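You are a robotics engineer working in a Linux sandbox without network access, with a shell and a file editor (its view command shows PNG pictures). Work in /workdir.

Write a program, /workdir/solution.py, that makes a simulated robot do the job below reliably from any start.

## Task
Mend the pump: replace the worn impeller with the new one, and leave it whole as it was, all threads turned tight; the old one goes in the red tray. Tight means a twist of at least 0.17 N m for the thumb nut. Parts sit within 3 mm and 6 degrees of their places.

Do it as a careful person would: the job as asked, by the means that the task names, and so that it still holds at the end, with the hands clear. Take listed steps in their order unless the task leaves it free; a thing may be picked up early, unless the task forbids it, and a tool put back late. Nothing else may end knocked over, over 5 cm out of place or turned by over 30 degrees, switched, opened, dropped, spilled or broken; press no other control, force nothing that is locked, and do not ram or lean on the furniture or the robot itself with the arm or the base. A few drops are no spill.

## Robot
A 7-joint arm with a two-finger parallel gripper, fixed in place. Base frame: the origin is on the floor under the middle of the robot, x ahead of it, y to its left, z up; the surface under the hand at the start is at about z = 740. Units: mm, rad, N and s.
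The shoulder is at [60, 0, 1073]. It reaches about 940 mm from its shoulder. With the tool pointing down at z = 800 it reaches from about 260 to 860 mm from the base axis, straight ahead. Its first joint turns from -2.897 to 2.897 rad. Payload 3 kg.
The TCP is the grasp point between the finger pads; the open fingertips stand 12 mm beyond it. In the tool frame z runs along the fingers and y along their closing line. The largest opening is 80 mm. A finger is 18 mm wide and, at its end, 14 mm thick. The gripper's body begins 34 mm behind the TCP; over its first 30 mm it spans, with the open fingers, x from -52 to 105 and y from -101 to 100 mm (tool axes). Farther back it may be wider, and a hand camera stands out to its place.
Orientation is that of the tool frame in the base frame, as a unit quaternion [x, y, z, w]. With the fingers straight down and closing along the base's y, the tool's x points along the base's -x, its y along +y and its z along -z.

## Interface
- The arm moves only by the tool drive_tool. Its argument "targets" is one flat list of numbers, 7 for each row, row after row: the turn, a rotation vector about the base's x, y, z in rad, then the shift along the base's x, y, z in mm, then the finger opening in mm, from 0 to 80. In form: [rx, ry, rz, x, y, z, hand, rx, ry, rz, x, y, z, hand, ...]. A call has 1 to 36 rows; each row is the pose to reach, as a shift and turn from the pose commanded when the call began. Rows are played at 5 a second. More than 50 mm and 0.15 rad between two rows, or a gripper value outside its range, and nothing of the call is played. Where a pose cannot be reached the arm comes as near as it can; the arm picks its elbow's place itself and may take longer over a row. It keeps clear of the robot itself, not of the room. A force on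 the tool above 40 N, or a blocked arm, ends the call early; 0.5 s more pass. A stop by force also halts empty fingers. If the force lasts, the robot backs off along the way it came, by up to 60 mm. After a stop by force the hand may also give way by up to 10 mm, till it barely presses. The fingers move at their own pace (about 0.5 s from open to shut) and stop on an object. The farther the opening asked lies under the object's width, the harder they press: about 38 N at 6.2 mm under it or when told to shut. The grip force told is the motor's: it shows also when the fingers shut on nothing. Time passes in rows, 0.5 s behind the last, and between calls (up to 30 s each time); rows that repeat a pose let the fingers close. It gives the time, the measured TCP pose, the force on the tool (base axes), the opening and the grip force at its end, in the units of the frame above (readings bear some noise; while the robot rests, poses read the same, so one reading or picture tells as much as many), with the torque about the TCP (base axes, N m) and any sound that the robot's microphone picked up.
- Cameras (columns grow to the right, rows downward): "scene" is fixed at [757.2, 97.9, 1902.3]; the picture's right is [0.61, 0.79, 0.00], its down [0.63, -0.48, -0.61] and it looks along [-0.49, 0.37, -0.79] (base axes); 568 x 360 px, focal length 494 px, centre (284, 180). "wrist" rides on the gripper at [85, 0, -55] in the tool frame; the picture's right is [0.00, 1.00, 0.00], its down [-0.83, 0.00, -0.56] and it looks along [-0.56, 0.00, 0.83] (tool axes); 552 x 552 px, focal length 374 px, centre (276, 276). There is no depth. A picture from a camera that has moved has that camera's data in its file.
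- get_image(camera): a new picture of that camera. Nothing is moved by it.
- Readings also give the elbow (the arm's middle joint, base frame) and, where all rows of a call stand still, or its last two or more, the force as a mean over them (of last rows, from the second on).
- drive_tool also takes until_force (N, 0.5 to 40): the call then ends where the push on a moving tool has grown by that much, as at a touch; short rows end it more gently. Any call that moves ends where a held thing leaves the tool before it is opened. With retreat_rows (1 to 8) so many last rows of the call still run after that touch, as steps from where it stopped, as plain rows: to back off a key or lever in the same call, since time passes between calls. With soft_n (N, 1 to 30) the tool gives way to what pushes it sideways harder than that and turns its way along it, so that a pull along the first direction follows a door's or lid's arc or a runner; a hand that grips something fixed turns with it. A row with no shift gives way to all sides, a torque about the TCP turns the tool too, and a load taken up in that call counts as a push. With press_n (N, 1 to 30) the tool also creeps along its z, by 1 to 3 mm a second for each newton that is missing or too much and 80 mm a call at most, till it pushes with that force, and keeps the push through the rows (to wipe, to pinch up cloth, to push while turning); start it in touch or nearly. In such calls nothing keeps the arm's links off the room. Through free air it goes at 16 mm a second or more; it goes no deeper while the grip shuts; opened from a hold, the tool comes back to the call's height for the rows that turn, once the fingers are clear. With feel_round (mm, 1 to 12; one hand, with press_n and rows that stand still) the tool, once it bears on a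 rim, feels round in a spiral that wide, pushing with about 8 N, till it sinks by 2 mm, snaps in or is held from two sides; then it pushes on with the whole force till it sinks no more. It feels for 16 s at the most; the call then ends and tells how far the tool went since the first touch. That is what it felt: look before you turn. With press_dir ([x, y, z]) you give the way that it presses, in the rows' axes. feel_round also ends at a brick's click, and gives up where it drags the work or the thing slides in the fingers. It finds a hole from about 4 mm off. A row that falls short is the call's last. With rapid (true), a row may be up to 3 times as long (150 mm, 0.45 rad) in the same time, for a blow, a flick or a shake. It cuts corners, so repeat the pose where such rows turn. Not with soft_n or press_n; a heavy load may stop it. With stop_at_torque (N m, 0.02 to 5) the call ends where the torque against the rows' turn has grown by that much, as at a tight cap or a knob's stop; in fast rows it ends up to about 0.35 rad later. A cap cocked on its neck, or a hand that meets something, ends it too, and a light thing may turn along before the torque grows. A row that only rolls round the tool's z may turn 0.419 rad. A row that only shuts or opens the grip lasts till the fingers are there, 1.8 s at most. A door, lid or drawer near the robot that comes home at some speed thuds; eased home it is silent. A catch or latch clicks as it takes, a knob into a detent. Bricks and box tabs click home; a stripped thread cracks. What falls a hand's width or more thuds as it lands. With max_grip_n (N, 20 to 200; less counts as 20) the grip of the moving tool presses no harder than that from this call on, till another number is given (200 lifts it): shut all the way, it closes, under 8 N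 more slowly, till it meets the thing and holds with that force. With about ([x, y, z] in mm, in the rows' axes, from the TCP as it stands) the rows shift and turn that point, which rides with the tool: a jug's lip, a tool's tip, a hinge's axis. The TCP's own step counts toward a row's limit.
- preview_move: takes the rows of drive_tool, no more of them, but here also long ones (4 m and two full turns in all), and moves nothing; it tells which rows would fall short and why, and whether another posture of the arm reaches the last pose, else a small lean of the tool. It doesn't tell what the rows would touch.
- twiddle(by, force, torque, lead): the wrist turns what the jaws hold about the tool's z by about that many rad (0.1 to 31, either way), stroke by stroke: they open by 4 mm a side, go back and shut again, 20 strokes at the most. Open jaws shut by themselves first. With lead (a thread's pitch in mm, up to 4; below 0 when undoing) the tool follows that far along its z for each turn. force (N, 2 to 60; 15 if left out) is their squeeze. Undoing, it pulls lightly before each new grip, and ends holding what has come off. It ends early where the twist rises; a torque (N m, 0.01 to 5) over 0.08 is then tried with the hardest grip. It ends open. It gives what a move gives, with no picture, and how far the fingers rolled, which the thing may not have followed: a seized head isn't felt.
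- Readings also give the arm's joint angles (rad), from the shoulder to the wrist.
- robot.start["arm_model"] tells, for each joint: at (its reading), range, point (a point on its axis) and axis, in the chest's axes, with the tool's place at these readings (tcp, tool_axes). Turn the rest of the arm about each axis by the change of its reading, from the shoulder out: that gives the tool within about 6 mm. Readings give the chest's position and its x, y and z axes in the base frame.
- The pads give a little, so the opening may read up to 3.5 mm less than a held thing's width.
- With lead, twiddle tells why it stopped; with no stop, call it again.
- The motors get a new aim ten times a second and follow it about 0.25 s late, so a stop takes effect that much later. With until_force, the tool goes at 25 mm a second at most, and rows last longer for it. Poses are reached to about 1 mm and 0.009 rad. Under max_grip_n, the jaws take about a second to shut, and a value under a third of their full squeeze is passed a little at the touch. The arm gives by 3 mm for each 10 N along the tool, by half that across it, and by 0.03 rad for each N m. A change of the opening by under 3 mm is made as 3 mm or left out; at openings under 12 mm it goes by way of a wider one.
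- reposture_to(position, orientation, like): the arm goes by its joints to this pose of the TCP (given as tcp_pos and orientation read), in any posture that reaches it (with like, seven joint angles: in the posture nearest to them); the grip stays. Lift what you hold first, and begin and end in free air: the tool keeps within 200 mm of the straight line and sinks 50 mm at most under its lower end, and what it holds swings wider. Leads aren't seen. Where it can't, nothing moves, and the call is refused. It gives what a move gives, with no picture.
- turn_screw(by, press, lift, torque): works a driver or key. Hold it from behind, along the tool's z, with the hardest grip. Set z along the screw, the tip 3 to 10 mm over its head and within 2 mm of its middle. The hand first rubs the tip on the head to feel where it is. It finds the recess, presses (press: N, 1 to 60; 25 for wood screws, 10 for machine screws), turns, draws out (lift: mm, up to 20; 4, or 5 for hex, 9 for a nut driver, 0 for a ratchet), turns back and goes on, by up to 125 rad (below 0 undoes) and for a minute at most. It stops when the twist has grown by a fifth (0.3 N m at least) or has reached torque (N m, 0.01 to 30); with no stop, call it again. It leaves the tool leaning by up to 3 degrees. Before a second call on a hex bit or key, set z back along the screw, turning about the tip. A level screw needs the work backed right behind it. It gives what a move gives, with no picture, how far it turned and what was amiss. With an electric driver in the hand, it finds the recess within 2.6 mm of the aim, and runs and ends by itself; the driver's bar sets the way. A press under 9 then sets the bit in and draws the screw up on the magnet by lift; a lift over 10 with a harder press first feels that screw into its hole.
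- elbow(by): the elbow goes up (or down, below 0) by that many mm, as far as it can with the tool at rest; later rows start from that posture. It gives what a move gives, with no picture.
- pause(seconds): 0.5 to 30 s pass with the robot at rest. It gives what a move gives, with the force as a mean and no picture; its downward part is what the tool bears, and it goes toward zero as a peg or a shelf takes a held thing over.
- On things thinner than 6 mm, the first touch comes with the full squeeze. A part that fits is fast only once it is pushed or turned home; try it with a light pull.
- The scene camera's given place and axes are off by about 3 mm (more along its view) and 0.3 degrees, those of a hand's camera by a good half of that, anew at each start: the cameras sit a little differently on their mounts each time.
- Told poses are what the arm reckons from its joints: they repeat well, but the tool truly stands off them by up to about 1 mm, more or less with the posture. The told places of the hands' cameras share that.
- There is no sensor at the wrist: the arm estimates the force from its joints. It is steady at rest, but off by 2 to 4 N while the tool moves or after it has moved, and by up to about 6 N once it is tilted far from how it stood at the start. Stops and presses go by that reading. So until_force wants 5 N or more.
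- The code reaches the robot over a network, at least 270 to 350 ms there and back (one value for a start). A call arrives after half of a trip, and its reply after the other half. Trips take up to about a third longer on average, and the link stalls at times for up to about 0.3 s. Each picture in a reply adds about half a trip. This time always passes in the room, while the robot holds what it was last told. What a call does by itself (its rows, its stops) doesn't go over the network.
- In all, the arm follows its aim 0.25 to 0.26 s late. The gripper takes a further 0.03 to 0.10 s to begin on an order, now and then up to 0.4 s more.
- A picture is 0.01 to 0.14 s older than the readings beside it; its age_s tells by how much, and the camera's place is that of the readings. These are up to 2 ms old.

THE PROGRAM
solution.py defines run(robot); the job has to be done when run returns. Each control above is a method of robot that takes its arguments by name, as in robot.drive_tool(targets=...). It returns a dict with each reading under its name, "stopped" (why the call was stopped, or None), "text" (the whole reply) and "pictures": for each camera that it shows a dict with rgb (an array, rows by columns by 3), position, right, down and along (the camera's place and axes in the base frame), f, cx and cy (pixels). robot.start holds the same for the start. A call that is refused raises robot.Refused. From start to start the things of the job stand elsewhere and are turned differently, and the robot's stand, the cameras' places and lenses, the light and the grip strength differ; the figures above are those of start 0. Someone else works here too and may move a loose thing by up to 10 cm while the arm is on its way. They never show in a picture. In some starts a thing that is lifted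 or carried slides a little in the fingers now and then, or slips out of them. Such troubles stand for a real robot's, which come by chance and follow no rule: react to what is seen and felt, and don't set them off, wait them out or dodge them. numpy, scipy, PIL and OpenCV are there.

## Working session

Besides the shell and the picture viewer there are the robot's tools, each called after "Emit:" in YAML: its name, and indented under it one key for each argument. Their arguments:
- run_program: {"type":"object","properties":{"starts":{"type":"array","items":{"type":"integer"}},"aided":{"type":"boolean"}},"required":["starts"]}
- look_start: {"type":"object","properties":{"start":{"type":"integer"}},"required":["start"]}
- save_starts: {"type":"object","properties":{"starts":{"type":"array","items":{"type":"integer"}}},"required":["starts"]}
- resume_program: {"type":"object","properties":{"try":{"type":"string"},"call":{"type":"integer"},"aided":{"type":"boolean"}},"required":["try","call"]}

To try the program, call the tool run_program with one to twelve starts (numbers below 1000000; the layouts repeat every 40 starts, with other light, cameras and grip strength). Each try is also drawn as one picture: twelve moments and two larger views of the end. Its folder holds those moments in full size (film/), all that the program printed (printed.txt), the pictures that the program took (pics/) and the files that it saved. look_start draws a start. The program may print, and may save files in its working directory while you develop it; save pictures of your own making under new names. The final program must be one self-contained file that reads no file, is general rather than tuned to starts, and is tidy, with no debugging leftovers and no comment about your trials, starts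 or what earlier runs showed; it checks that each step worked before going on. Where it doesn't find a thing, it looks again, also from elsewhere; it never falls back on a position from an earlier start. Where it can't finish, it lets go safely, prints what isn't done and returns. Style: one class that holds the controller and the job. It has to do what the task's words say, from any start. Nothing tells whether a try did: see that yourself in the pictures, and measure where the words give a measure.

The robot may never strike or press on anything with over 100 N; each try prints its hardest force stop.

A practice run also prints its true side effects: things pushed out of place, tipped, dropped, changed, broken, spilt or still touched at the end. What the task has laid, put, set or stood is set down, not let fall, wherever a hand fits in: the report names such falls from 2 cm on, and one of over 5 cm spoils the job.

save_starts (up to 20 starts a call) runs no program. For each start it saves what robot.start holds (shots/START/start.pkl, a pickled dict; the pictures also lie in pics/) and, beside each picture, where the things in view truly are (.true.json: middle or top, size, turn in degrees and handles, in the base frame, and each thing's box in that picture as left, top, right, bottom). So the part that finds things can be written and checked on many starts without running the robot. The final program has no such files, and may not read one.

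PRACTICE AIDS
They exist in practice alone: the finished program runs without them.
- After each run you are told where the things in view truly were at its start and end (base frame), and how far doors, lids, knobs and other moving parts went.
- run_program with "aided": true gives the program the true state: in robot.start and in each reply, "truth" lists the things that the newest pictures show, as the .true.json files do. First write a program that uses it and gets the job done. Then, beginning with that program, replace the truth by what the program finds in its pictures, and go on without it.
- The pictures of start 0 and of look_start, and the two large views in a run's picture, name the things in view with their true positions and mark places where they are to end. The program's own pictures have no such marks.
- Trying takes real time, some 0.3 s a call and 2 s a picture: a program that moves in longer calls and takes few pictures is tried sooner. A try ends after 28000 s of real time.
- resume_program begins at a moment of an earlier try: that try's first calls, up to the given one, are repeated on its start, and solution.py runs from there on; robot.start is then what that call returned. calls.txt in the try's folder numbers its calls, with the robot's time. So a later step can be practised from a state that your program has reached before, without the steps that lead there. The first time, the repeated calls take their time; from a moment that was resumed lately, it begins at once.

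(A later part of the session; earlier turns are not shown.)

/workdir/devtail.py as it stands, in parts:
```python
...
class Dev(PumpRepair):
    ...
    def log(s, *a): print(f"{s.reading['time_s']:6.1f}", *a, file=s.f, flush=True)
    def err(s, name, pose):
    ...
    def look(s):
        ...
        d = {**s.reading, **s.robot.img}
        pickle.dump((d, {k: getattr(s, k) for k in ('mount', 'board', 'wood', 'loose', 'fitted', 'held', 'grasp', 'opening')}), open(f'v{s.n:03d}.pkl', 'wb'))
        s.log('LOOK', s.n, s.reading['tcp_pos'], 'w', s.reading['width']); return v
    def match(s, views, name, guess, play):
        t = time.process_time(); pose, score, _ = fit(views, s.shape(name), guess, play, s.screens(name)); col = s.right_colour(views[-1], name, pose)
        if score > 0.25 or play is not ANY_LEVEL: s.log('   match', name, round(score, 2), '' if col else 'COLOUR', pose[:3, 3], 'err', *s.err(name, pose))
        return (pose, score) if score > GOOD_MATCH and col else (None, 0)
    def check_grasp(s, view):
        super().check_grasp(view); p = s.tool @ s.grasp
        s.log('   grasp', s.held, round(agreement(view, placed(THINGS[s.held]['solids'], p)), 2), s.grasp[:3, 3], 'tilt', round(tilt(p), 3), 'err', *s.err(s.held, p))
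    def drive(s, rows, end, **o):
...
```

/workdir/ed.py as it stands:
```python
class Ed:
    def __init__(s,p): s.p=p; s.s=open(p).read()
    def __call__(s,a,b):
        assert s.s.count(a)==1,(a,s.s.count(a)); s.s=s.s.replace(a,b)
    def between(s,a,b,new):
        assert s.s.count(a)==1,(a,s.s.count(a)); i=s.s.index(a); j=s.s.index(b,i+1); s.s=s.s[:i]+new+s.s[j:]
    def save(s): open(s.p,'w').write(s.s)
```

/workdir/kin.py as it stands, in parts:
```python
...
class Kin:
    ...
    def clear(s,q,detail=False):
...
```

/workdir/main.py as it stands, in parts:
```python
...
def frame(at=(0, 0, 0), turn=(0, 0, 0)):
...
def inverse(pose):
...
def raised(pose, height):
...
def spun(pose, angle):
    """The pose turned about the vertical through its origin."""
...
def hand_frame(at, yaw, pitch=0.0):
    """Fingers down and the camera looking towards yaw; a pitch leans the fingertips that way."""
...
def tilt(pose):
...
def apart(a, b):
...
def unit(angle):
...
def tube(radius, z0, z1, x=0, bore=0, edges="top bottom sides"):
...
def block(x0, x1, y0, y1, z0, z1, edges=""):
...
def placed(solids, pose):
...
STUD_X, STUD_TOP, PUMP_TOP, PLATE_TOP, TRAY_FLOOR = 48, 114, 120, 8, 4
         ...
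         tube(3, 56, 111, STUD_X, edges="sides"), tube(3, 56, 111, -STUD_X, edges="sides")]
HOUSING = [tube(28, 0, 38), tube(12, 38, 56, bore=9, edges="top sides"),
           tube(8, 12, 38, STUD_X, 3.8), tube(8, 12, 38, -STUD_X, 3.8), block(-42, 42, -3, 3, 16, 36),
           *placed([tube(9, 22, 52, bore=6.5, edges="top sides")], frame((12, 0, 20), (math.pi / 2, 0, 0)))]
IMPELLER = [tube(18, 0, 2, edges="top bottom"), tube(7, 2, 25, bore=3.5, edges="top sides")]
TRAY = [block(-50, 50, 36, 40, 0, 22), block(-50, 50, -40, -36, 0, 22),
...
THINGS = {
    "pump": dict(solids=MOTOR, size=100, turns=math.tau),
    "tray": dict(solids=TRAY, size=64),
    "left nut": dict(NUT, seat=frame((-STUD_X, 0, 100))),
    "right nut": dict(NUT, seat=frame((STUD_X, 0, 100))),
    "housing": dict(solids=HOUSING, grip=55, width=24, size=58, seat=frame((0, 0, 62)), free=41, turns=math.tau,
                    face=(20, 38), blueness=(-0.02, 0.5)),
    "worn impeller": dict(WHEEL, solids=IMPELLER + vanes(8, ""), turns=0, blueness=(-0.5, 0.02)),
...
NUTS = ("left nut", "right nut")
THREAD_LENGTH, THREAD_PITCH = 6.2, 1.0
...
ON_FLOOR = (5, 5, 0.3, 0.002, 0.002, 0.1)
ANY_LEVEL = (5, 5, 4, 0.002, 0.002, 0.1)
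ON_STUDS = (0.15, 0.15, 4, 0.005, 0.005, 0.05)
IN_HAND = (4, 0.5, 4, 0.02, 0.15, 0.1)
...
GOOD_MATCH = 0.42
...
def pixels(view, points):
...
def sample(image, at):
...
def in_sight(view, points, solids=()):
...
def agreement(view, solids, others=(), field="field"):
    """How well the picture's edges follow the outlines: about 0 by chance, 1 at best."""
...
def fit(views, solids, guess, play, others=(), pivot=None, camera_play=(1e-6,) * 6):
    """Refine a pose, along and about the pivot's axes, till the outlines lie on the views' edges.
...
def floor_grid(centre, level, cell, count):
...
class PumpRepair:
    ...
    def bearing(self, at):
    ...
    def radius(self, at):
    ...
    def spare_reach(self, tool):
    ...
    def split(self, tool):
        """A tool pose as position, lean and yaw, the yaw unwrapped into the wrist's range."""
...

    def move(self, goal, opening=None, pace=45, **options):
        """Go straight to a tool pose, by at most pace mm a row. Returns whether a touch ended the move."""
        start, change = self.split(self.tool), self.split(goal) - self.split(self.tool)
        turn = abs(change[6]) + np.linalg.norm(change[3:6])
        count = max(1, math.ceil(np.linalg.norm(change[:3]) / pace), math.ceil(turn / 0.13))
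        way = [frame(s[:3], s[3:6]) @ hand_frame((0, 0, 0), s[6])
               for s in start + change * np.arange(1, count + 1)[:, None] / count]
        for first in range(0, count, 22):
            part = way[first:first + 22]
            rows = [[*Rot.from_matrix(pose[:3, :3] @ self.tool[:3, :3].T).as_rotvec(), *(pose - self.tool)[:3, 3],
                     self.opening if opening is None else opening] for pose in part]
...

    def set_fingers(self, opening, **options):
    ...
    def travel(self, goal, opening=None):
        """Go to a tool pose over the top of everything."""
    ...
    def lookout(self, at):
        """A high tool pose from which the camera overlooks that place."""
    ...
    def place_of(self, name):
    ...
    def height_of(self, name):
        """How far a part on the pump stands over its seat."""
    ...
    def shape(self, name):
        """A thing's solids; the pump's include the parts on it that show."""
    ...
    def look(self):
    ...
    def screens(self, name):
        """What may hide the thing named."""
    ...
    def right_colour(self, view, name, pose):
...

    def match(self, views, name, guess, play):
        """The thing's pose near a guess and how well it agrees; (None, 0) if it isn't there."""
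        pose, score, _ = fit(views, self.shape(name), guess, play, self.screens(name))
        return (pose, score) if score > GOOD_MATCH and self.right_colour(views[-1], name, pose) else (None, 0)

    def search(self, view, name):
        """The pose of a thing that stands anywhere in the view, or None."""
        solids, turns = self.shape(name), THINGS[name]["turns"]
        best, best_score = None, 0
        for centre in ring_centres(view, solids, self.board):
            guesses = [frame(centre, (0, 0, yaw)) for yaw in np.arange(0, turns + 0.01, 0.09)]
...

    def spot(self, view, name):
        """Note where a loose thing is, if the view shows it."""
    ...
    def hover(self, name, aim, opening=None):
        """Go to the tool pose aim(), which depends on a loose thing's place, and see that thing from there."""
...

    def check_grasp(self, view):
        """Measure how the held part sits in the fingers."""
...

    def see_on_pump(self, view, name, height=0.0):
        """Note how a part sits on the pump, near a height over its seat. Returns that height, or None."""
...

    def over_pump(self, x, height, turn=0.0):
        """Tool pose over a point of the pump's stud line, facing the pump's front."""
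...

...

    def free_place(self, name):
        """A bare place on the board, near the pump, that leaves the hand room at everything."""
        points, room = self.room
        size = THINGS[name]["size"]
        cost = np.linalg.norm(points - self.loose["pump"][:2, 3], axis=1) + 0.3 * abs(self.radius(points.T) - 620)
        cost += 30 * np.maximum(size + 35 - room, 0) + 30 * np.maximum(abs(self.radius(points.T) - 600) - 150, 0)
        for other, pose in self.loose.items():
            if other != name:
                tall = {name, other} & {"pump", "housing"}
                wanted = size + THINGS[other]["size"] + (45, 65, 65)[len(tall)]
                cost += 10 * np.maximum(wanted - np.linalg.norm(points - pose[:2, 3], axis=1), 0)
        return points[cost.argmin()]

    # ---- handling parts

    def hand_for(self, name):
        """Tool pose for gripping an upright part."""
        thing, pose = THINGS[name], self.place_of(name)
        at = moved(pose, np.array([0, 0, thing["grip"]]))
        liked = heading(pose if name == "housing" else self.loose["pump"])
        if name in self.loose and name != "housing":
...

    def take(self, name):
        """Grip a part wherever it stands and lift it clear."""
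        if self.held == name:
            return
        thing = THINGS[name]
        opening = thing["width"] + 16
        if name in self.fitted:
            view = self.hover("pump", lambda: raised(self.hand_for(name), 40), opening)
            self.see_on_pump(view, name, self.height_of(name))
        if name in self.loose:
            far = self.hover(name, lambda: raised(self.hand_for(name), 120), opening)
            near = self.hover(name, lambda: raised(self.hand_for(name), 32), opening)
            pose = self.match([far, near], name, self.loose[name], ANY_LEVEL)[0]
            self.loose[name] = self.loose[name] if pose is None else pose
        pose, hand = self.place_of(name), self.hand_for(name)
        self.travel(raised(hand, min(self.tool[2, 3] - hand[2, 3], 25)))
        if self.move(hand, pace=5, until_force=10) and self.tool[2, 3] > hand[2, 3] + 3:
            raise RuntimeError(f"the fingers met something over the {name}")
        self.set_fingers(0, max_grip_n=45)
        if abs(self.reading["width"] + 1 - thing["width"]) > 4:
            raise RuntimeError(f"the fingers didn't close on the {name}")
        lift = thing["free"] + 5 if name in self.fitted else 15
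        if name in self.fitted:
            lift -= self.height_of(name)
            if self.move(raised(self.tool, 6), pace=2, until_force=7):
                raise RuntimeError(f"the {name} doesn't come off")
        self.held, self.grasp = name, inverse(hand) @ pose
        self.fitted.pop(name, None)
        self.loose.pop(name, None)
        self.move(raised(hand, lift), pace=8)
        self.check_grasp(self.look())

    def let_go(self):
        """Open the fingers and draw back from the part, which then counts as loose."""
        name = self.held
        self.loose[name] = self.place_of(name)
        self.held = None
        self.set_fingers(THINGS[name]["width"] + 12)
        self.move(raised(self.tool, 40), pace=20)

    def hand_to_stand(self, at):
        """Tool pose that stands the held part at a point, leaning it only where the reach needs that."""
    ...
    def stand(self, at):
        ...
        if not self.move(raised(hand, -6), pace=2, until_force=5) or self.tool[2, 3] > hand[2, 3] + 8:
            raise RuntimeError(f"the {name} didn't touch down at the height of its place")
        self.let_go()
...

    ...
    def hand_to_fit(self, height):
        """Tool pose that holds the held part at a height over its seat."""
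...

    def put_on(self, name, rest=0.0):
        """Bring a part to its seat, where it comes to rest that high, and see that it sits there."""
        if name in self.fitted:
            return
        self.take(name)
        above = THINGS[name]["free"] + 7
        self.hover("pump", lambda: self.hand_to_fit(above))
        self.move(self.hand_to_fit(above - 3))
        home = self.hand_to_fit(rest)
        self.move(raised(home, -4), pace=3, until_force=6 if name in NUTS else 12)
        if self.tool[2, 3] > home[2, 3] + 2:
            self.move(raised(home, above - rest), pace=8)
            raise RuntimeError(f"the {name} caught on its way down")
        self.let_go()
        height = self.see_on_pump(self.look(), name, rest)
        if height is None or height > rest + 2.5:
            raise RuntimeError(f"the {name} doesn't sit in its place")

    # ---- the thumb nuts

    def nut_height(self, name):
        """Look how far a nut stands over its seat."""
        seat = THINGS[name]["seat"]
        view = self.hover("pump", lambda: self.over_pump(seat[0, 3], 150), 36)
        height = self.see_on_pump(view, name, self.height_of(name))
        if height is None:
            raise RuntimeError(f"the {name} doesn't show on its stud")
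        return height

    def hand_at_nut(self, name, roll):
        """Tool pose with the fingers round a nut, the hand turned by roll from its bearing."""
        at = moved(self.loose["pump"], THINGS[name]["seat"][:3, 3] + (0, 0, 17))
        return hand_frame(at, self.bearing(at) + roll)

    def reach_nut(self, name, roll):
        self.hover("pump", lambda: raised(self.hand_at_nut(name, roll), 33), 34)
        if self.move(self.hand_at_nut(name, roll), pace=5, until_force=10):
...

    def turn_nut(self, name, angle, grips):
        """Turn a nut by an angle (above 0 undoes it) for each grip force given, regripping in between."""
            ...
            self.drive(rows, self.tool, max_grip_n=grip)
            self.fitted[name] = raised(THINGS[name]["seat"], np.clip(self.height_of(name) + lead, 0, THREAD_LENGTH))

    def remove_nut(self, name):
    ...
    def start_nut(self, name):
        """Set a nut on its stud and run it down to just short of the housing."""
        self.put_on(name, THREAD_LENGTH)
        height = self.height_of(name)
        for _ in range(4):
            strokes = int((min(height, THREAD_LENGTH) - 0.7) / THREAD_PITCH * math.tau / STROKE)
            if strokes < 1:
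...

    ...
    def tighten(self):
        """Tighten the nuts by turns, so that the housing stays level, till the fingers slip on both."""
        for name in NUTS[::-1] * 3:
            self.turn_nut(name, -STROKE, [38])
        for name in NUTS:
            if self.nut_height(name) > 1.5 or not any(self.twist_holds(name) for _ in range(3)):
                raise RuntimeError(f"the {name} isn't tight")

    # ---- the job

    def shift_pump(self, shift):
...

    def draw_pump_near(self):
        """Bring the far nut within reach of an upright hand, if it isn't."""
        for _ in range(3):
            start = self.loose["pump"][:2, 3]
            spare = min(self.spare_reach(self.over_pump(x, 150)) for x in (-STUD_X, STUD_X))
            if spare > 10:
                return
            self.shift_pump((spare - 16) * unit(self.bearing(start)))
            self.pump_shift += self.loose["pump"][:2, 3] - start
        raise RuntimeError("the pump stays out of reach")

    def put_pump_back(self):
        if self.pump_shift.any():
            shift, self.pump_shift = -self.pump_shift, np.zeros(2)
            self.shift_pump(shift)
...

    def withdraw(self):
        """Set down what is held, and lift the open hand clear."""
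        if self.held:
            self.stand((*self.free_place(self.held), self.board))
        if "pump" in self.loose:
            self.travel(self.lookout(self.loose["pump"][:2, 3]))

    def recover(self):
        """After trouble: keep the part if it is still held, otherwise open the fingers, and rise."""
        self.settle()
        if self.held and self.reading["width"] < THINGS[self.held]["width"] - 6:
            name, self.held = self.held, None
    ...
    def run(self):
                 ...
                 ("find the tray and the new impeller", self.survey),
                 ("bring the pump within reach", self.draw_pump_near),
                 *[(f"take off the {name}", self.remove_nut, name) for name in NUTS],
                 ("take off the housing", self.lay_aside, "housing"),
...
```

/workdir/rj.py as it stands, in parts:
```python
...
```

```bash
cd /workdir; cat dims.py | head -30; python3 -c "
import util,json
for t in util.things(13): print(json.dumps(t)[:400])
"; ls shots | sort -n | tr '\n' ' '
```

```text
from vis import *
from util import load,sheet
import glob
D0=dict(plate_h=6,px=80,py=55,lx=50,ly0=-52,ly1=-30,seal_r=28,seal_b=23,seal_t=62,stud_x=48,stud_r=3,body_r=28,body_t=40,neck_r=12,neck_b=9.3,neck_t=56,ear_r=7.5,ear_b=3.7,ear_t=38,ear_0=12,
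 out_x=15,out_z=20,out_r=11,out_b=8,out_y=-52,nut_r=12.5,nut_b=3.2,nut_h=14,disc_r=18,disc_t=2.5,hub_r=7,hub_b=3.5,hub_t=25,shaft_r=3,lcx=0)
def shapes(D):
    g=type('g',(),D)
    base=[block(-g.px,g.px,-g.py,g.py,0,g.plate_h,'top'),block(g.lcx-g.lx,g.lcx+g.lx,g.ly0,g.ly1,g.plate_h,g.plate_h+.1,'top'),block(-35,35,-28,28,6,50),block(-25,25,20,50,6,48),block(-62,62,-17,17,50,56),tube(0,0,50,56,34,marks=''),
      tube(0,0,56,g.seal_t,g.seal_r,g.seal_b,'top bottom'),tube(0,0,56,68,21.5,marks=''),tube(g.stud_x,0,56,111,g.stud_r,marks='side'),tube(-g.stud_x,0,56,111,g.stud_r,marks='side')]
    out=tube(0,0,20,-g.out_y,g.out_r,g.out_b,'top side'); out['pose']=frame((g.out_x,0,g.out_z),(math.pi/2,0,0))@out['pose']
    hous=[tube(0,0,0,g.body_t,g.body_r),tube(0,0,g.body_t,g.neck_t,g.neck_r,g.neck_b,'top side'),tube(g.stud_x,0,g.ear_0,g.ear_t,g.ear_r,g.ear_b),tube(-g.stud_x,0,g.ear_0,g.ear_t,g.ear_r,g.ear_b),block(-44,44,-3,3,g.ear_0+4,g.ear_t-2),out]
    nut=[tube(0,0,0,g.nut_h,g.nut_r,g.nut_b)]
    imp=[tube(0,0,0,g.disc_t,g.disc_r,marks='top bottom'),tube(0,0,g.disc_t,g.hub_t,g.hub_r,g.hub_b,'top side')]
    return base,hous,nut,imp
def tpose(t,z=None):
    c=np.array(t['centre'],float); y=math.radians(t['yaw'])
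    if t['name']=='pump housing': c[:2]+=12*np.array([-math.sin(y),math.cos(y)])
    return frame((c[0],c[1],t['foot_top_z'][0]),(0,0,y))
if __name__=='__main__':
    base,hous,nut,imp=shapes(D0); ims=[]
    for i in (3,15,33,18,22,36):
        d=load(glob.glob(f'runs/020_start24/my_{i:03d}_*.pkl')[0]); v=prepare(d); S=[]
        for t in d['truth']:
            m={'pump motor':base,'pump housing':hous,'thumb nut':nut,'new impeller':imp}.get(t['name'])
            if m and (i not in (22,36) or m is not base) and (i in (22,36) or np.hypot(t['centre'][0]-91,t['centre'][1]-608)<70): S+=placed(m,tpose(t))
        ims.append(draw(v,v['told'],S,scale=2,box=600))
        print(np.round((inverse(v['tool'])@v['told'])[:3].ravel(),3))
    sheet(ims,'tmp/a.png',3)
    for r in ('020_start8','020_start5'):
        v=prepare(load(glob.glob(f'runs/{r}/my_003_*.pkl')[0])); print(np.round((inverse(v['tool'])@v['told'])[:3].ravel(),3))
{"name": "pump motor", "centre": [827.0, 1.0, 806.0], "size": [160.0, 110.0, 114.0], "yaw": -135.0, "tilt": 0, "foot_top_z": [749.0, 863.0], "box": [251, 155, 305, 216]}
{"name": "new impeller", "centre": [816.0, -167.0, 761.0], "size": [36.0, 36.0, 25.0], "yaw": 110.0, "tilt": 0, "foot_top_z": [749.0, 774.0], "box": [292, 227, 305, 239]}
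{"name": "pump housing", "centre": [819.0, 10.0, 839.0], "size": [112.0, 80.0, 56.0], "yaw": -135.0, "tilt": 0, "foot_top_z": [811.0, 867.0], "box": [260, 160, 289, 188]}
{"name": "thumb nut", "centre": [861.0, 35.0, 856.0], "size": [25.0, 25.0, 14.0], "yaw": -135.0, "tilt": 0, "foot_top_z": [849.0, 863.0], "box": [281, 152, 290, 160]}
{"name": "thumb nut", "centre": [793.0, -33.0, 856.0], "size": [25.0, 25.0, 14.0], "yaw": -135.0, "tilt": 0, "foot_top_z": [849.0, 863.0], "box": [268, 173, 277, 182]}
{"name": "red tray", "top": [721.0, -252.0, 753.0], "size": [90.0, 70.0], "yaw": 85.0}
0 1 2 3 4 5 6 7 8 9 10 11 12 13 14 15 16 17 18 19 20 21 22 23 24 25 26 27 28 29 30 31 32 33 34 35 36 37 38 39 40 41 43 44 48 50 55 56 57 60 62 63 64 72 74 79 80 81 83 84 88 90 95 96 97 100 102 103 104 112 114 119 120 123 135 142 160 163 175 182 
```

```bash
cd /workdir; cat > a4.py <<'EOF'
from rj import *
import re,json
ims=[];lab=[]
seen=set()
for s in (0,3,7,8,10,13,14,15,22,39):
    run=f'024_start{s}'; L=open(f'runs/{run}/log.txt').read()
    ns=[int(x) for x in re.findall(r'LOOK (\d+)',L[L.index('STEP survey'):L.index('STEP draw_pump')])]
    j,v=job(run,ns[-1]+1)
    centre=j.loose['pump'][:2,3]; grid=floor_grid(centre,j.board,3,300); bare=np.zeros(grid.shape[:2],bool); rgb=np.zeros((300,300,3),np.uint8)
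    for n in ns[:3]:
        jj,view=job(run,n); at=pixels(view,grid)
        plain=np.linalg.norm(sample(view["wide"],at),axis=2)<0.2
        wooden=np.linalg.norm(sample(view["hue"],at)-j.wood,axis=2)<0.085
        ins=in_sight(view,grid.reshape(-1,3)).reshape(bare.shape)
        bare|=plain&wooden&ins; rgb[ins]=sample(view['rgb'],at)[ins]
        for t in jj.truth:
            if t['name'] not in seen or 'board' in t['name'] and n==ns[1]: seen.add(t['name']); print(s,json.dumps(t)[:200])
    bare=cv2.medianBlur(bare.astype(np.uint8),3)
    rgb[bare>0,1]=200
    r=j.radius(grid.transpose(2,0,1))
    for R in (450,600,750): rgb[abs(r-R)<2]=(255,0,255)
    ims.append(np.ascontiguousarray(cv2.resize(rgb,(400,400))[::-1])); lab.append(str(s))
util.sheet(ims,'tmp/a.png',4,lab)
EOF
python3 a4.py
```

```text
0 {"name": "pump motor", "centre": [71.0, 683.0, 806.0], "size": [160.0, 110.0, 114.0], "yaw": 26.0, "tilt": 0, "foot_top_z": [749.0, 863.0]}
0 {"name": "pump seal", "centre": [71.0, 683.0, 808.0], "size": [56.0, 56.0, 6.0], "yaw": 26.0, "tilt": 0, "foot_top_z": [805.0, 811.0]}
0 {"name": "new impeller", "centre": [268.0, 648.0, 761.0], "size": [36.0, 36.0, 25.0], "yaw": -20.0, "tilt": 0, "foot_top_z": [749.0, 774.0]}
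0 {"name": "pump housing", "centre": [76.0, 672.0, 839.0], "size": [112.0, 80.0, 56.0], "yaw": 26.0, "tilt": 0, "foot_top_z": [811.0, 867.0]}
0 {"name": "thumb nut", "centre": [28.0, 662.0, 856.0], "size": [25.0, 25.0, 14.0], "yaw": 26.0, "tilt": 0, "foot_top_z": [849.0, 863.0]}
0 {"name": "red tray", "top": [431.0, 646.0, 753.0], "size": [90.0, 70.0], "yaw": -90.0}
0 {"name": "drain pump board", "centre": [162.0, 708.0, 744.0], "size": [800.0, 410.0, 9.0], "yaw": 0.0, "tilt": 0, "foot_top_z": [740.0, 749.0]}
0 {"name": "tray", "centre": [431.0, 646.0, 760.0], "size": [100.0, 80.0, 22.0], "yaw": 0.0, "tilt": 0, "foot_top_z": [749.0, 771.0]}
0 {"name": "drain pump board", "centre": [162.0, 708.0, 744.0], "size": [800.0, 410.0, 9.0], "yaw": 0.0, "tilt": 0, "foot_top_z": [740.0, 749.0]}
3 {"name": "drain pump board", "centre": [56.0, 787.0, 744.0], "size": [800.0, 410.0, 9.0], "yaw": -1.0, "tilt": 0, "foot_top_z": [740.0, 749.0]}
7 {"name": "drain pump board", "centre": [584.0, 535.0, 744.0], "size": [800.0, 410.0, 9.0], "yaw": -43.0, "tilt": 0, "foot_top_z": [740.0, 749.0]}
8 {"name": "drain pump board", "centre": [182.0, 693.0, 744.0], "size": [800.0, 410.0, 9.0], "yaw": -4.0, "tilt": 0, "foot_top_z": [740.0, 749.0]}
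10 {"name": "drain pump board", "centre": [159.0, 803.0, 744.0], "size": [800.0, 410.0, 9.0], "yaw": 2.0, "tilt": 0, "foot_top_z": [740.0, 749.0]}
13 {"name": "drain pump board", "centre": [868.0, -87.0, 744.0], "size": [800.0, 410.0, 9.0], "yaw": -90.0, "tilt": 0, "foot_top_z": [740.0, 749.0]}
14 {"name": "drain pump board", "centre": [477.0, 565.0, 744.0], "size": [800.0, 410.0, 9.0], "yaw": -44.0, "tilt": 0, "foot_top_z": [740.0, 749.0]}
15 {"name": "drain pump board", "centre": [195.0, 745.0, 744.0], "size": [800.0, 410.0, 9.0], "yaw": -3.0, "tilt": 0, "foot_top_z": [740.0, 749.0]}
22 {"name": "drain pump board", "centre": [189.0, 796.0, 744.0], "size": [800.0, 410.0, 9.0], "yaw": 3.0, "tilt": 0, "foot_top_z": [740.0, 749.0]}
39 {"name": "drain pump board", "centre": [197.0, 693.0, 744.0], "size": [800.0, 410.0, 9.0], "yaw": 2.0, "tilt": 0, "foot_top_z": [740.0, 749.0]}
```

View /workdir/tmp/a.png

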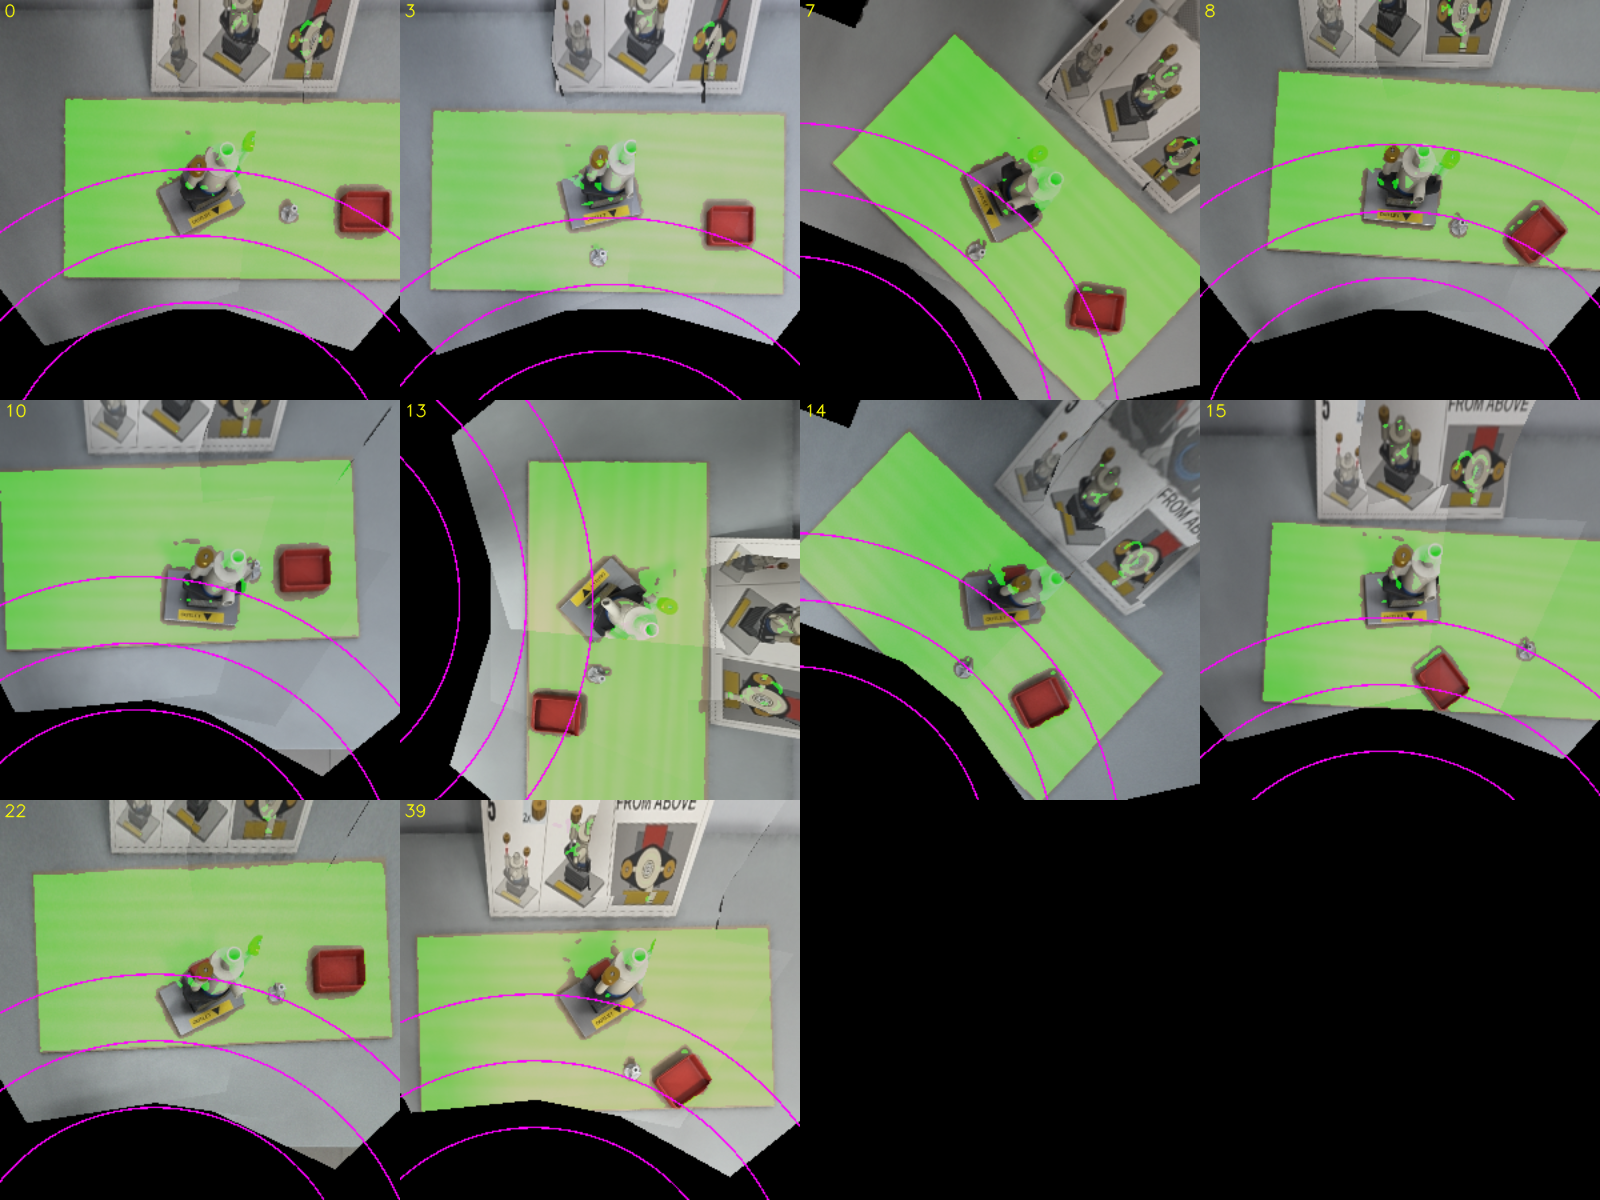

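```bash
cd /workdir; cp main.py main_024.py; cat > e9.py <<'EOF'
from ed import Ed
r=Ed('main.py')
r("ON_STUDS = (0.15, 0.15, 4, 0.005, 0.005, 0.05)","ON_STUDS = (0.8, 0.8, 4, 0.005, 0.005, 0.05)")
r('''HOUSING = [tube(28, 0, 38), tube(12, 38, 56, bore=9, edges="top sides"),
           tube(8, 12, 38, STUD_X, 3.8), tube(8, 12, 38, -STUD_X, 3.8), block(-42, 42, -3, 3, 16, 36),
           *placed([tube(9, 22, 52, bore=6.5, edges="top sides")], frame((12, 0, 20), (math.pi / 2, 0, 0)))]
''','''SHELL = [tube(28, 0, 38), tube(12, 38, 56, bore=9, edges="top sides"),
         tube(8, 12, 38, STUD_X, 3.8), tube(8, 12, 38, -STUD_X, 3.8), block(-42, 42, -3, 3, 16, 36)]
OUTLET = placed([tube(9, 22, 52, bore=6.5, edges="top sides")], frame((12, 0, 20), (math.pi / 2, 0, 0)))
''')
r('"housing": dict(solids=HOUSING, grip=55, width=24, size=58, seat=frame((0, 0, 62)), free=41, turns=math.tau,\n                    face=(20, 38), blueness=(-0.02, 0.5)),',
  '"housing": dict(solids=SHELL + OUTLET, grip=55, width=24, size=58, seat=frame((0, 0, 62)), free=41,\n                    turns=math.tau, face=(20, 38), blueness=(-0.02, 0.5)),')
r.between('    def move(self, goal','        for first in range','''    def move(self, goal, opening=None, pace=45, **options):
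        """Go straight to a tool pose, by at most pace mm a row. Returns whether a touch ended the move."""
        start, change = self.split(self.tool), self.split(goal) - self.split(self.tool)
        turn = abs(change[6]) + np.linalg.norm(change[3:6])
        eased = self.held and not options
        count = math.ceil(max(0.1, np.linalg.norm(change[:3]) / pace, turn / 0.13) * (math.pi / 2 if eased else 1))
        shares = np.arange(1, count + 1)[:, None] / count
        shares = (1 - np.cos(math.pi * shares)) / 2 if eased else shares
        way = [frame(s[:3], s[3:6]) @ hand_frame((0, 0, 0), s[6]) for s in start + change * shares]
''')
r.between('    def match(self','    def search(self','''    def match(self, views, name, guess, play):
        """The thing's pose near a guess and how well it agrees; (None, 0) if it isn't there."""
        guesses = [guess, spun(guess, math.pi)] if name == "housing" else [guess]
        fits = [fit(views, self.shape(name), pose, play, self.screens(name))[:2] for pose in guesses]
        if name == "housing":  # only its outlet tells which way round it is
            fits.sort(key=lambda f: -3 * f[1] - agreement(views[0], placed(OUTLET, f[0]), placed(SHELL, f[0])))
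        pose, score = fits[0]
        return (pose, score) if score > GOOD_MATCH and self.right_colour(views[-1], name, pose) else (None, 0)

''')
r.between('    def see_on_pump(self','    def over_pump(self','''    def see_on_pump(self, view, name, height):
        """Note how a part sits on the pump, near a height over its seat, if the view shows it there."""
        seat = self.loose["pump"] @ THINGS[name]["seat"]
        pose = self.match([view], name, raised(seat, height), ON_STUDS)[0]
        if pose is None or apart(pose, seat) > 3 or tilt(pose) > 0.1 or pose[:3, 1] @ seat[:3, 1] < 0:
            return False
        self.loose.pop(name, None)
        self.fitted[name] = inverse(self.loose["pump"]) @ pose
        return True

    def find_on_pump(self, name, height):
        """How far a part stands over its seat. If it shows there from no side, it counts as loose."""
        x, _, z = THINGS[name]["seat"][:3, 3]
        for turn in (0, 0.9, -0.9):
            view = self.hover("pump", lambda: self.over_pump(x, z + THINGS[name]["grip"] + 38, turn), 36)
            if self.see_on_pump(view, name, height):
                return self.height_of(name)
        self.loose[name] = self.place_of(name)
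        self.fitted.pop(name, None)
        raise RuntimeError(f"the {name} doesn't show in its place")

''')
r.between('    def free_place(self','    # ---- handling parts','''    def free_place(self, name):
        """A bare place on the board, near the pump, that leaves the hand room at everything."""
        points, room = self.room
        size, radius = THINGS[name]["size"], self.radius(points.T)
        taken = {other: pose[:2, 3] for other, pose in self.loose.items() if other != name}
        if name != "housing" and "housing" in self.fitted:
            taken["housing"] = self.free_place("housing")
        margins = [room - min(size, 35) - 10, np.minimum(780 - radius, radius - 420)]
        margins += [np.linalg.norm(points - at, axis=1) - size - THINGS[other]["size"] - 12 for other, at in taken.items()]
        cost = np.linalg.norm(points - taken["pump"], axis=1) + 0.3 * abs(radius - 620)
        for margin in margins:
            cost += 100 * np.maximum(-margin, 0) + 3 * np.maximum(45 - margin, 0)
        return points[cost.argmin()]

    def rule_out(self, at):
        """Count the board as no longer bare round a place."""
        points, room = self.room
        self.room = points, np.minimum(room, np.linalg.norm(points - at[:2], axis=1) - 25)

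''')
r.between('    def take(self','    def let_go(self','''    def take(self, name):
        """Grip a part wherever it stands and lift it clear."""
        if self.held == name:
            return
        thing, seated = THINGS[name], name in self.fitted
        opening = thing["width"] + 16
        if seated:
            view = self.hover("pump", lambda: raised(self.hand_for(name), 40), opening)
            if not self.see_on_pump(view, name, self.height_of(name)):
                self.find_on_pump(name, self.height_of(name))
            if name in NUTS and self.height_of(name) < THREAD_LENGTH - 2:
                raise RuntimeError(f"the {name} is still on its thread")
        else:
            far = self.hover(name, lambda: raised(self.hand_for(name), 120), opening)
            near = self.hover(name, lambda: raised(self.hand_for(name), 32), opening)
            pose = self.match([far, near], name, self.loose[name], ANY_LEVEL)[0]
            self.loose[name] = self.loose[name] if pose is None else pose
        pose, hand = self.place_of(name), self.hand_for(name)
        self.travel(raised(hand, min(self.tool[2, 3] - hand[2, 3], 25)), opening)
        if self.move(hand, pace=5, until_force=10) and self.tool[2, 3] > hand[2, 3] + 3:
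            raise RuntimeError(f"the fingers met something over the {name}")
        self.set_fingers(0, max_grip_n=45)
        if abs(self.reading["width"] + 1 - thing["width"]) > 4:
            raise RuntimeError(f"the fingers didn't close on the {name}")
        lift = thing["free"] + 5 - self.height_of(name) if seated else 15
        self.held, self.grasp = name, inverse(hand) @ pose
        self.fitted.pop(name, None)
        self.loose.pop(name, None)
        stuck = seated and self.move(raised(hand, 6), pace=2, until_force=7)
        if not stuck:
            self.move(raised(hand, lift), pace=10)
            view = self.look()
            self.check_grasp(view)
            stuck = seated and name in NUTS and self.match([view], "pump", self.loose["pump"], ON_FLOOR)[0] is None
        if stuck:
            self.move(hand, pace=3, until_force=15)
            self.let_go()
            self.fitted[name] = inverse(self.loose["pump"]) @ self.loose.pop(name)
            raise RuntimeError(f"the {name} doesn't come off")

''')
r('''            raise RuntimeError(f"the {name} didn't touch down''','''            self.rule_out(at)
            raise RuntimeError(f"the {name} didn't touch down''')
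r.between('    def put_on(self','    # ---- the thumb nuts','''    def put_on(self, name, rest=0.0):
        """Bring a part to its seat, where it comes to rest that high, and see that it sits there."""
        if name in self.fitted and self.find_on_pump(name, self.height_of(name)) < rest + 2.5:
            return
        self.take(name)
        above = THINGS[name]["free"] + 7
        self.hover("pump", lambda: self.hand_to_fit(above))
        self.move(self.hand_to_fit(above - 3))
        home = self.hand_to_fit(rest)
        self.move(raised(home, -4), pace=3, until_force=6 if name in NUTS else 12)
        if self.tool[2, 3] > home[2, 3] + 2:
            self.move(raised(home, above - rest), pace=8)
            raise RuntimeError(f"the {name} caught on its way down")
        self.let_go()
        view = self.look()
        if not (self.spot(view, "pump") and self.see_on_pump(view, name, rest)):
            self.find_on_pump(name, rest)
        if self.height_of(name) > rest + 2.5:
            raise RuntimeError(f"the {name} sits too high")

''')
r.between('    def nut_height(self','    def turn_nut(self','''    def nut_height(self, name):
        return self.find_on_pump(name, self.height_of(name))

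    def hand_at_nut(self, name, roll):
        """Tool pose with the fingers round a nut, the hand turned by roll from its bearing."""
        at = raised(self.place_of(name), 17 - self.height_of(name))[:3, 3]
        return hand_frame(at, self.bearing(at) + roll)

    def reach_nut(self, name, roll):
        view = self.hover("pump", lambda: raised(self.hand_at_nut(name, roll), 33), 34)
        self.see_on_pump(view, name, self.height_of(name))
        self.move(raised(self.hand_at_nut(name, roll), 25))
        if self.move(self.hand_at_nut(name, roll), pace=5, until_force=10):
            raise RuntimeError(f"the fingers met something over the {name}")

''')
r('''            self.fitted[name] = raised(THINGS[name]["seat"], np.clip(self.height_of(name) + lead, 0, THREAD_LENGTH))
''','''            height = self.height_of(name)
            self.fitted[name] = raised(self.fitted[name], np.clip(height + lead, 0, THREAD_LENGTH) - height)
''')
r('''        if name in self.fitted:
            turns = (THREAD_LENGTH + 0.6 - self.nut_height(name)) / THREAD_PITCH
''','''        if name in self.fitted:
            turns = (THREAD_LENGTH + 0.6 - self.nut_height(name)) / THREAD_PITCH
            if all(nut in self.fitted for nut in NUTS):
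                self.draw_pump_near()
''')
r('''                 ("bring the pump within reach", self.draw_pump_near),
''','''                 ("bring the pump within reach", self.draw_pump_near),
''')
r('''        for name in NUTS[::-1] * 3:
''','''        for name in NUTS:
            if name not in self.fitted:
                self.start_nut(name)
        for name in NUTS[::-1] * 3:
''')
r.between('    def withdraw(self','    def recover(self','''    def withdraw(self):
        """Set down what is held, and lift the open hand clear."""
        if self.held:
            hand = self.hand_to_stand((*self.free_place(self.held), self.board))
            self.travel(raised(hand, 30))
            self.move(raised(hand, -12), pace=3, until_force=5)
            self.let_go()
        if "pump" in self.loose:
            self.travel(self.lookout(self.loose["pump"][:2, 3]))

''')
r.save()
r=Ed('devtail.py')
r.between('    def match(s','    def check_grasp','''    def match(s, views, name, guess, play):
        pose, score = super().match(views, name, guess, play)
        if pose is not None: s.log('   match', name, round(score, 2), pose[:3, 3], 'err', *s.err(name, pose))
        elif play is not ANY_LEVEL:
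            p, sc, _ = fit(views, s.shape(name), guess, play, s.screens(name)); s.log('   NOMATCH', name, round(sc, 2), '' if s.right_colour(views[-1], name, p) else 'COLOUR', p[:3, 3], 'err', *s.err(name, p))
        return pose, score
''')
r("'grasp', 'opening')","'grasp', 'opening', 'room')")
r.save()
EOF
python3 e9.py && cat > a5.py <<'EOF'
from rj import *
import re,json
ims=[];lab=[]
for s in (0,3,7,8,10,13,14,15,22,39):
    run=f'024_start{s}'; L=open(f'runs/{run}/log.txt').read()
    ns=[int(x) for x in re.findall(r'LOOK (\d+)',L[L.index('STEP survey'):L.index('STEP draw_pump')])]
    n1=int(re.findall(r'LOOK (\d+)',L[L.index('STEP remove_nut'):])[1])
    j,v=job(run,n1)
    centre=j.loose['pump'][:2,3]; grid=floor_grid(centre,j.board,3,300); bare=np.zeros(grid.shape[:2],bool); rgb=np.zeros((300,300,3),np.uint8)
    for n in ns[:3]:
        jj,view=job(run,n); at=pixels(view,grid)
        plain=np.linalg.norm(sample(view["wide"],at),axis=2)<0.2
        wooden=np.linalg.norm(sample(view["hue"],at)-j.wood,axis=2)<0.085
        ins=in_sight(view,grid.reshape(-1,3)).reshape(bare.shape)
        bare|=plain&wooden&ins; rgb[ins]=sample(view['rgb'],at)[ins]
    bare=cv2.medianBlur(bare.astype(np.uint8),3)
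    j.room = grid[::3, ::3, :2].reshape(-1, 2), 3 * cv2.distanceTransform(bare, cv2.DIST_L2, 5)[::3, ::3].ravel()
    r=j.radius(grid.transpose(2,0,1))
    for R_ in (780,): rgb[abs(r-R_)<2]=(255,0,255)
    for name in (*NUTS,'housing'):
        j.fitted.pop(name); at=j.free_place(name); j.loose[name]=frame((*at,j.board))
        cv2.circle(rgb,tuple(int(x) for x in (at-centre)/3+150),THINGS[name]['size']//3,(0,255,0),1)
    ims.append(np.ascontiguousarray(cv2.resize(rgb,(400,400))[::-1])); lab.append(str(s))
util.sheet(ims,'tmp/a.png',4,lab)
EOF
python3 a5.py
```

```text
(no output)
```

View /workdir/tmp/a.png

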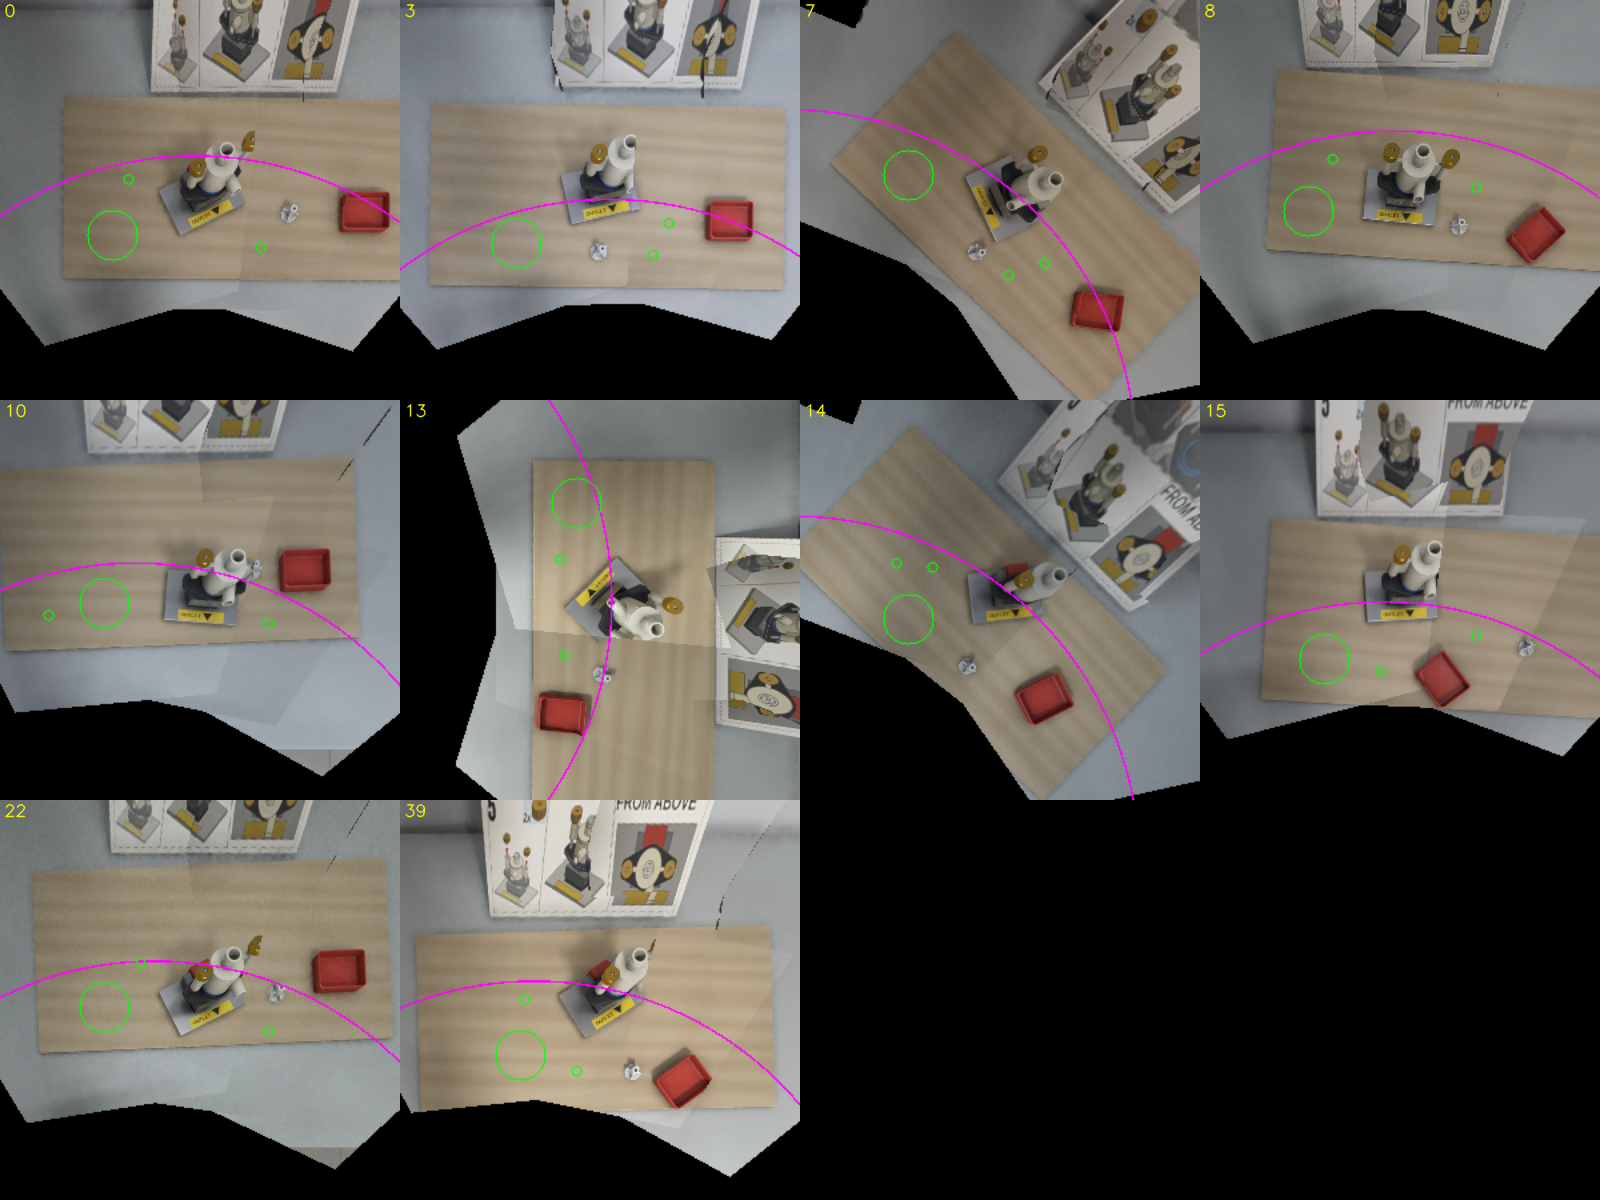

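```bash
cd /workdir; cat > e10.py <<'EOF'
from ed import Ed
r=Ed('main.py')
r('''        self.move(raised(self.hand_at_nut(name, roll), 25))
''','')
r('''            turns = (THREAD_LENGTH + 0.6 - self.nut_height(name)) / THREAD_PITCH
            if all(nut in self.fitted for nut in NUTS):
                self.draw_pump_near()
''','''            self.draw_pump_near()
            turns = (THREAD_LENGTH + 0.6 - self.nut_height(name)) / THREAD_PITCH
''')
r('''                 ("bring the pump within reach", self.draw_pump_near),
''','')
r.between('    def draw_pump_near(self','    def put_pump_back','''    def draw_pump_near(self):
        """Bring the far nut within reach of an upright hand, if it isn't and a nut holds the housing down."""
        if not any(name in self.fitted and self.height_of(name) < 3 for name in NUTS):
            return
        for _ in range(3):
            start = self.loose["pump"][:2, 3]
            spare = min(self.spare_reach(self.over_pump(x, 150)) for x in (-STUD_X, STUD_X))
            if spare > 8:
                return
            self.shift_pump((spare - 17) * unit(self.bearing(start)))
            self.pump_shift += self.loose["pump"][:2, 3] - start
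        raise RuntimeError("the pump stays out of reach")

''')
r('''        self.put_on(name, THREAD_LENGTH)
''','''        self.draw_pump_near()
        self.put_on(name, THREAD_LENGTH)
''')
r('''        for name in NUTS:
            if name not in self.fitted:
''','''        self.draw_pump_near()
        for name in NUTS:
            if name not in self.fitted:
''')
r.save()
EOF
python3 e10.py; cat main.py devtail.py > solution.py; python3 -m pyflakes main.py
```

```text
python3.13: No module named pyflakes
```

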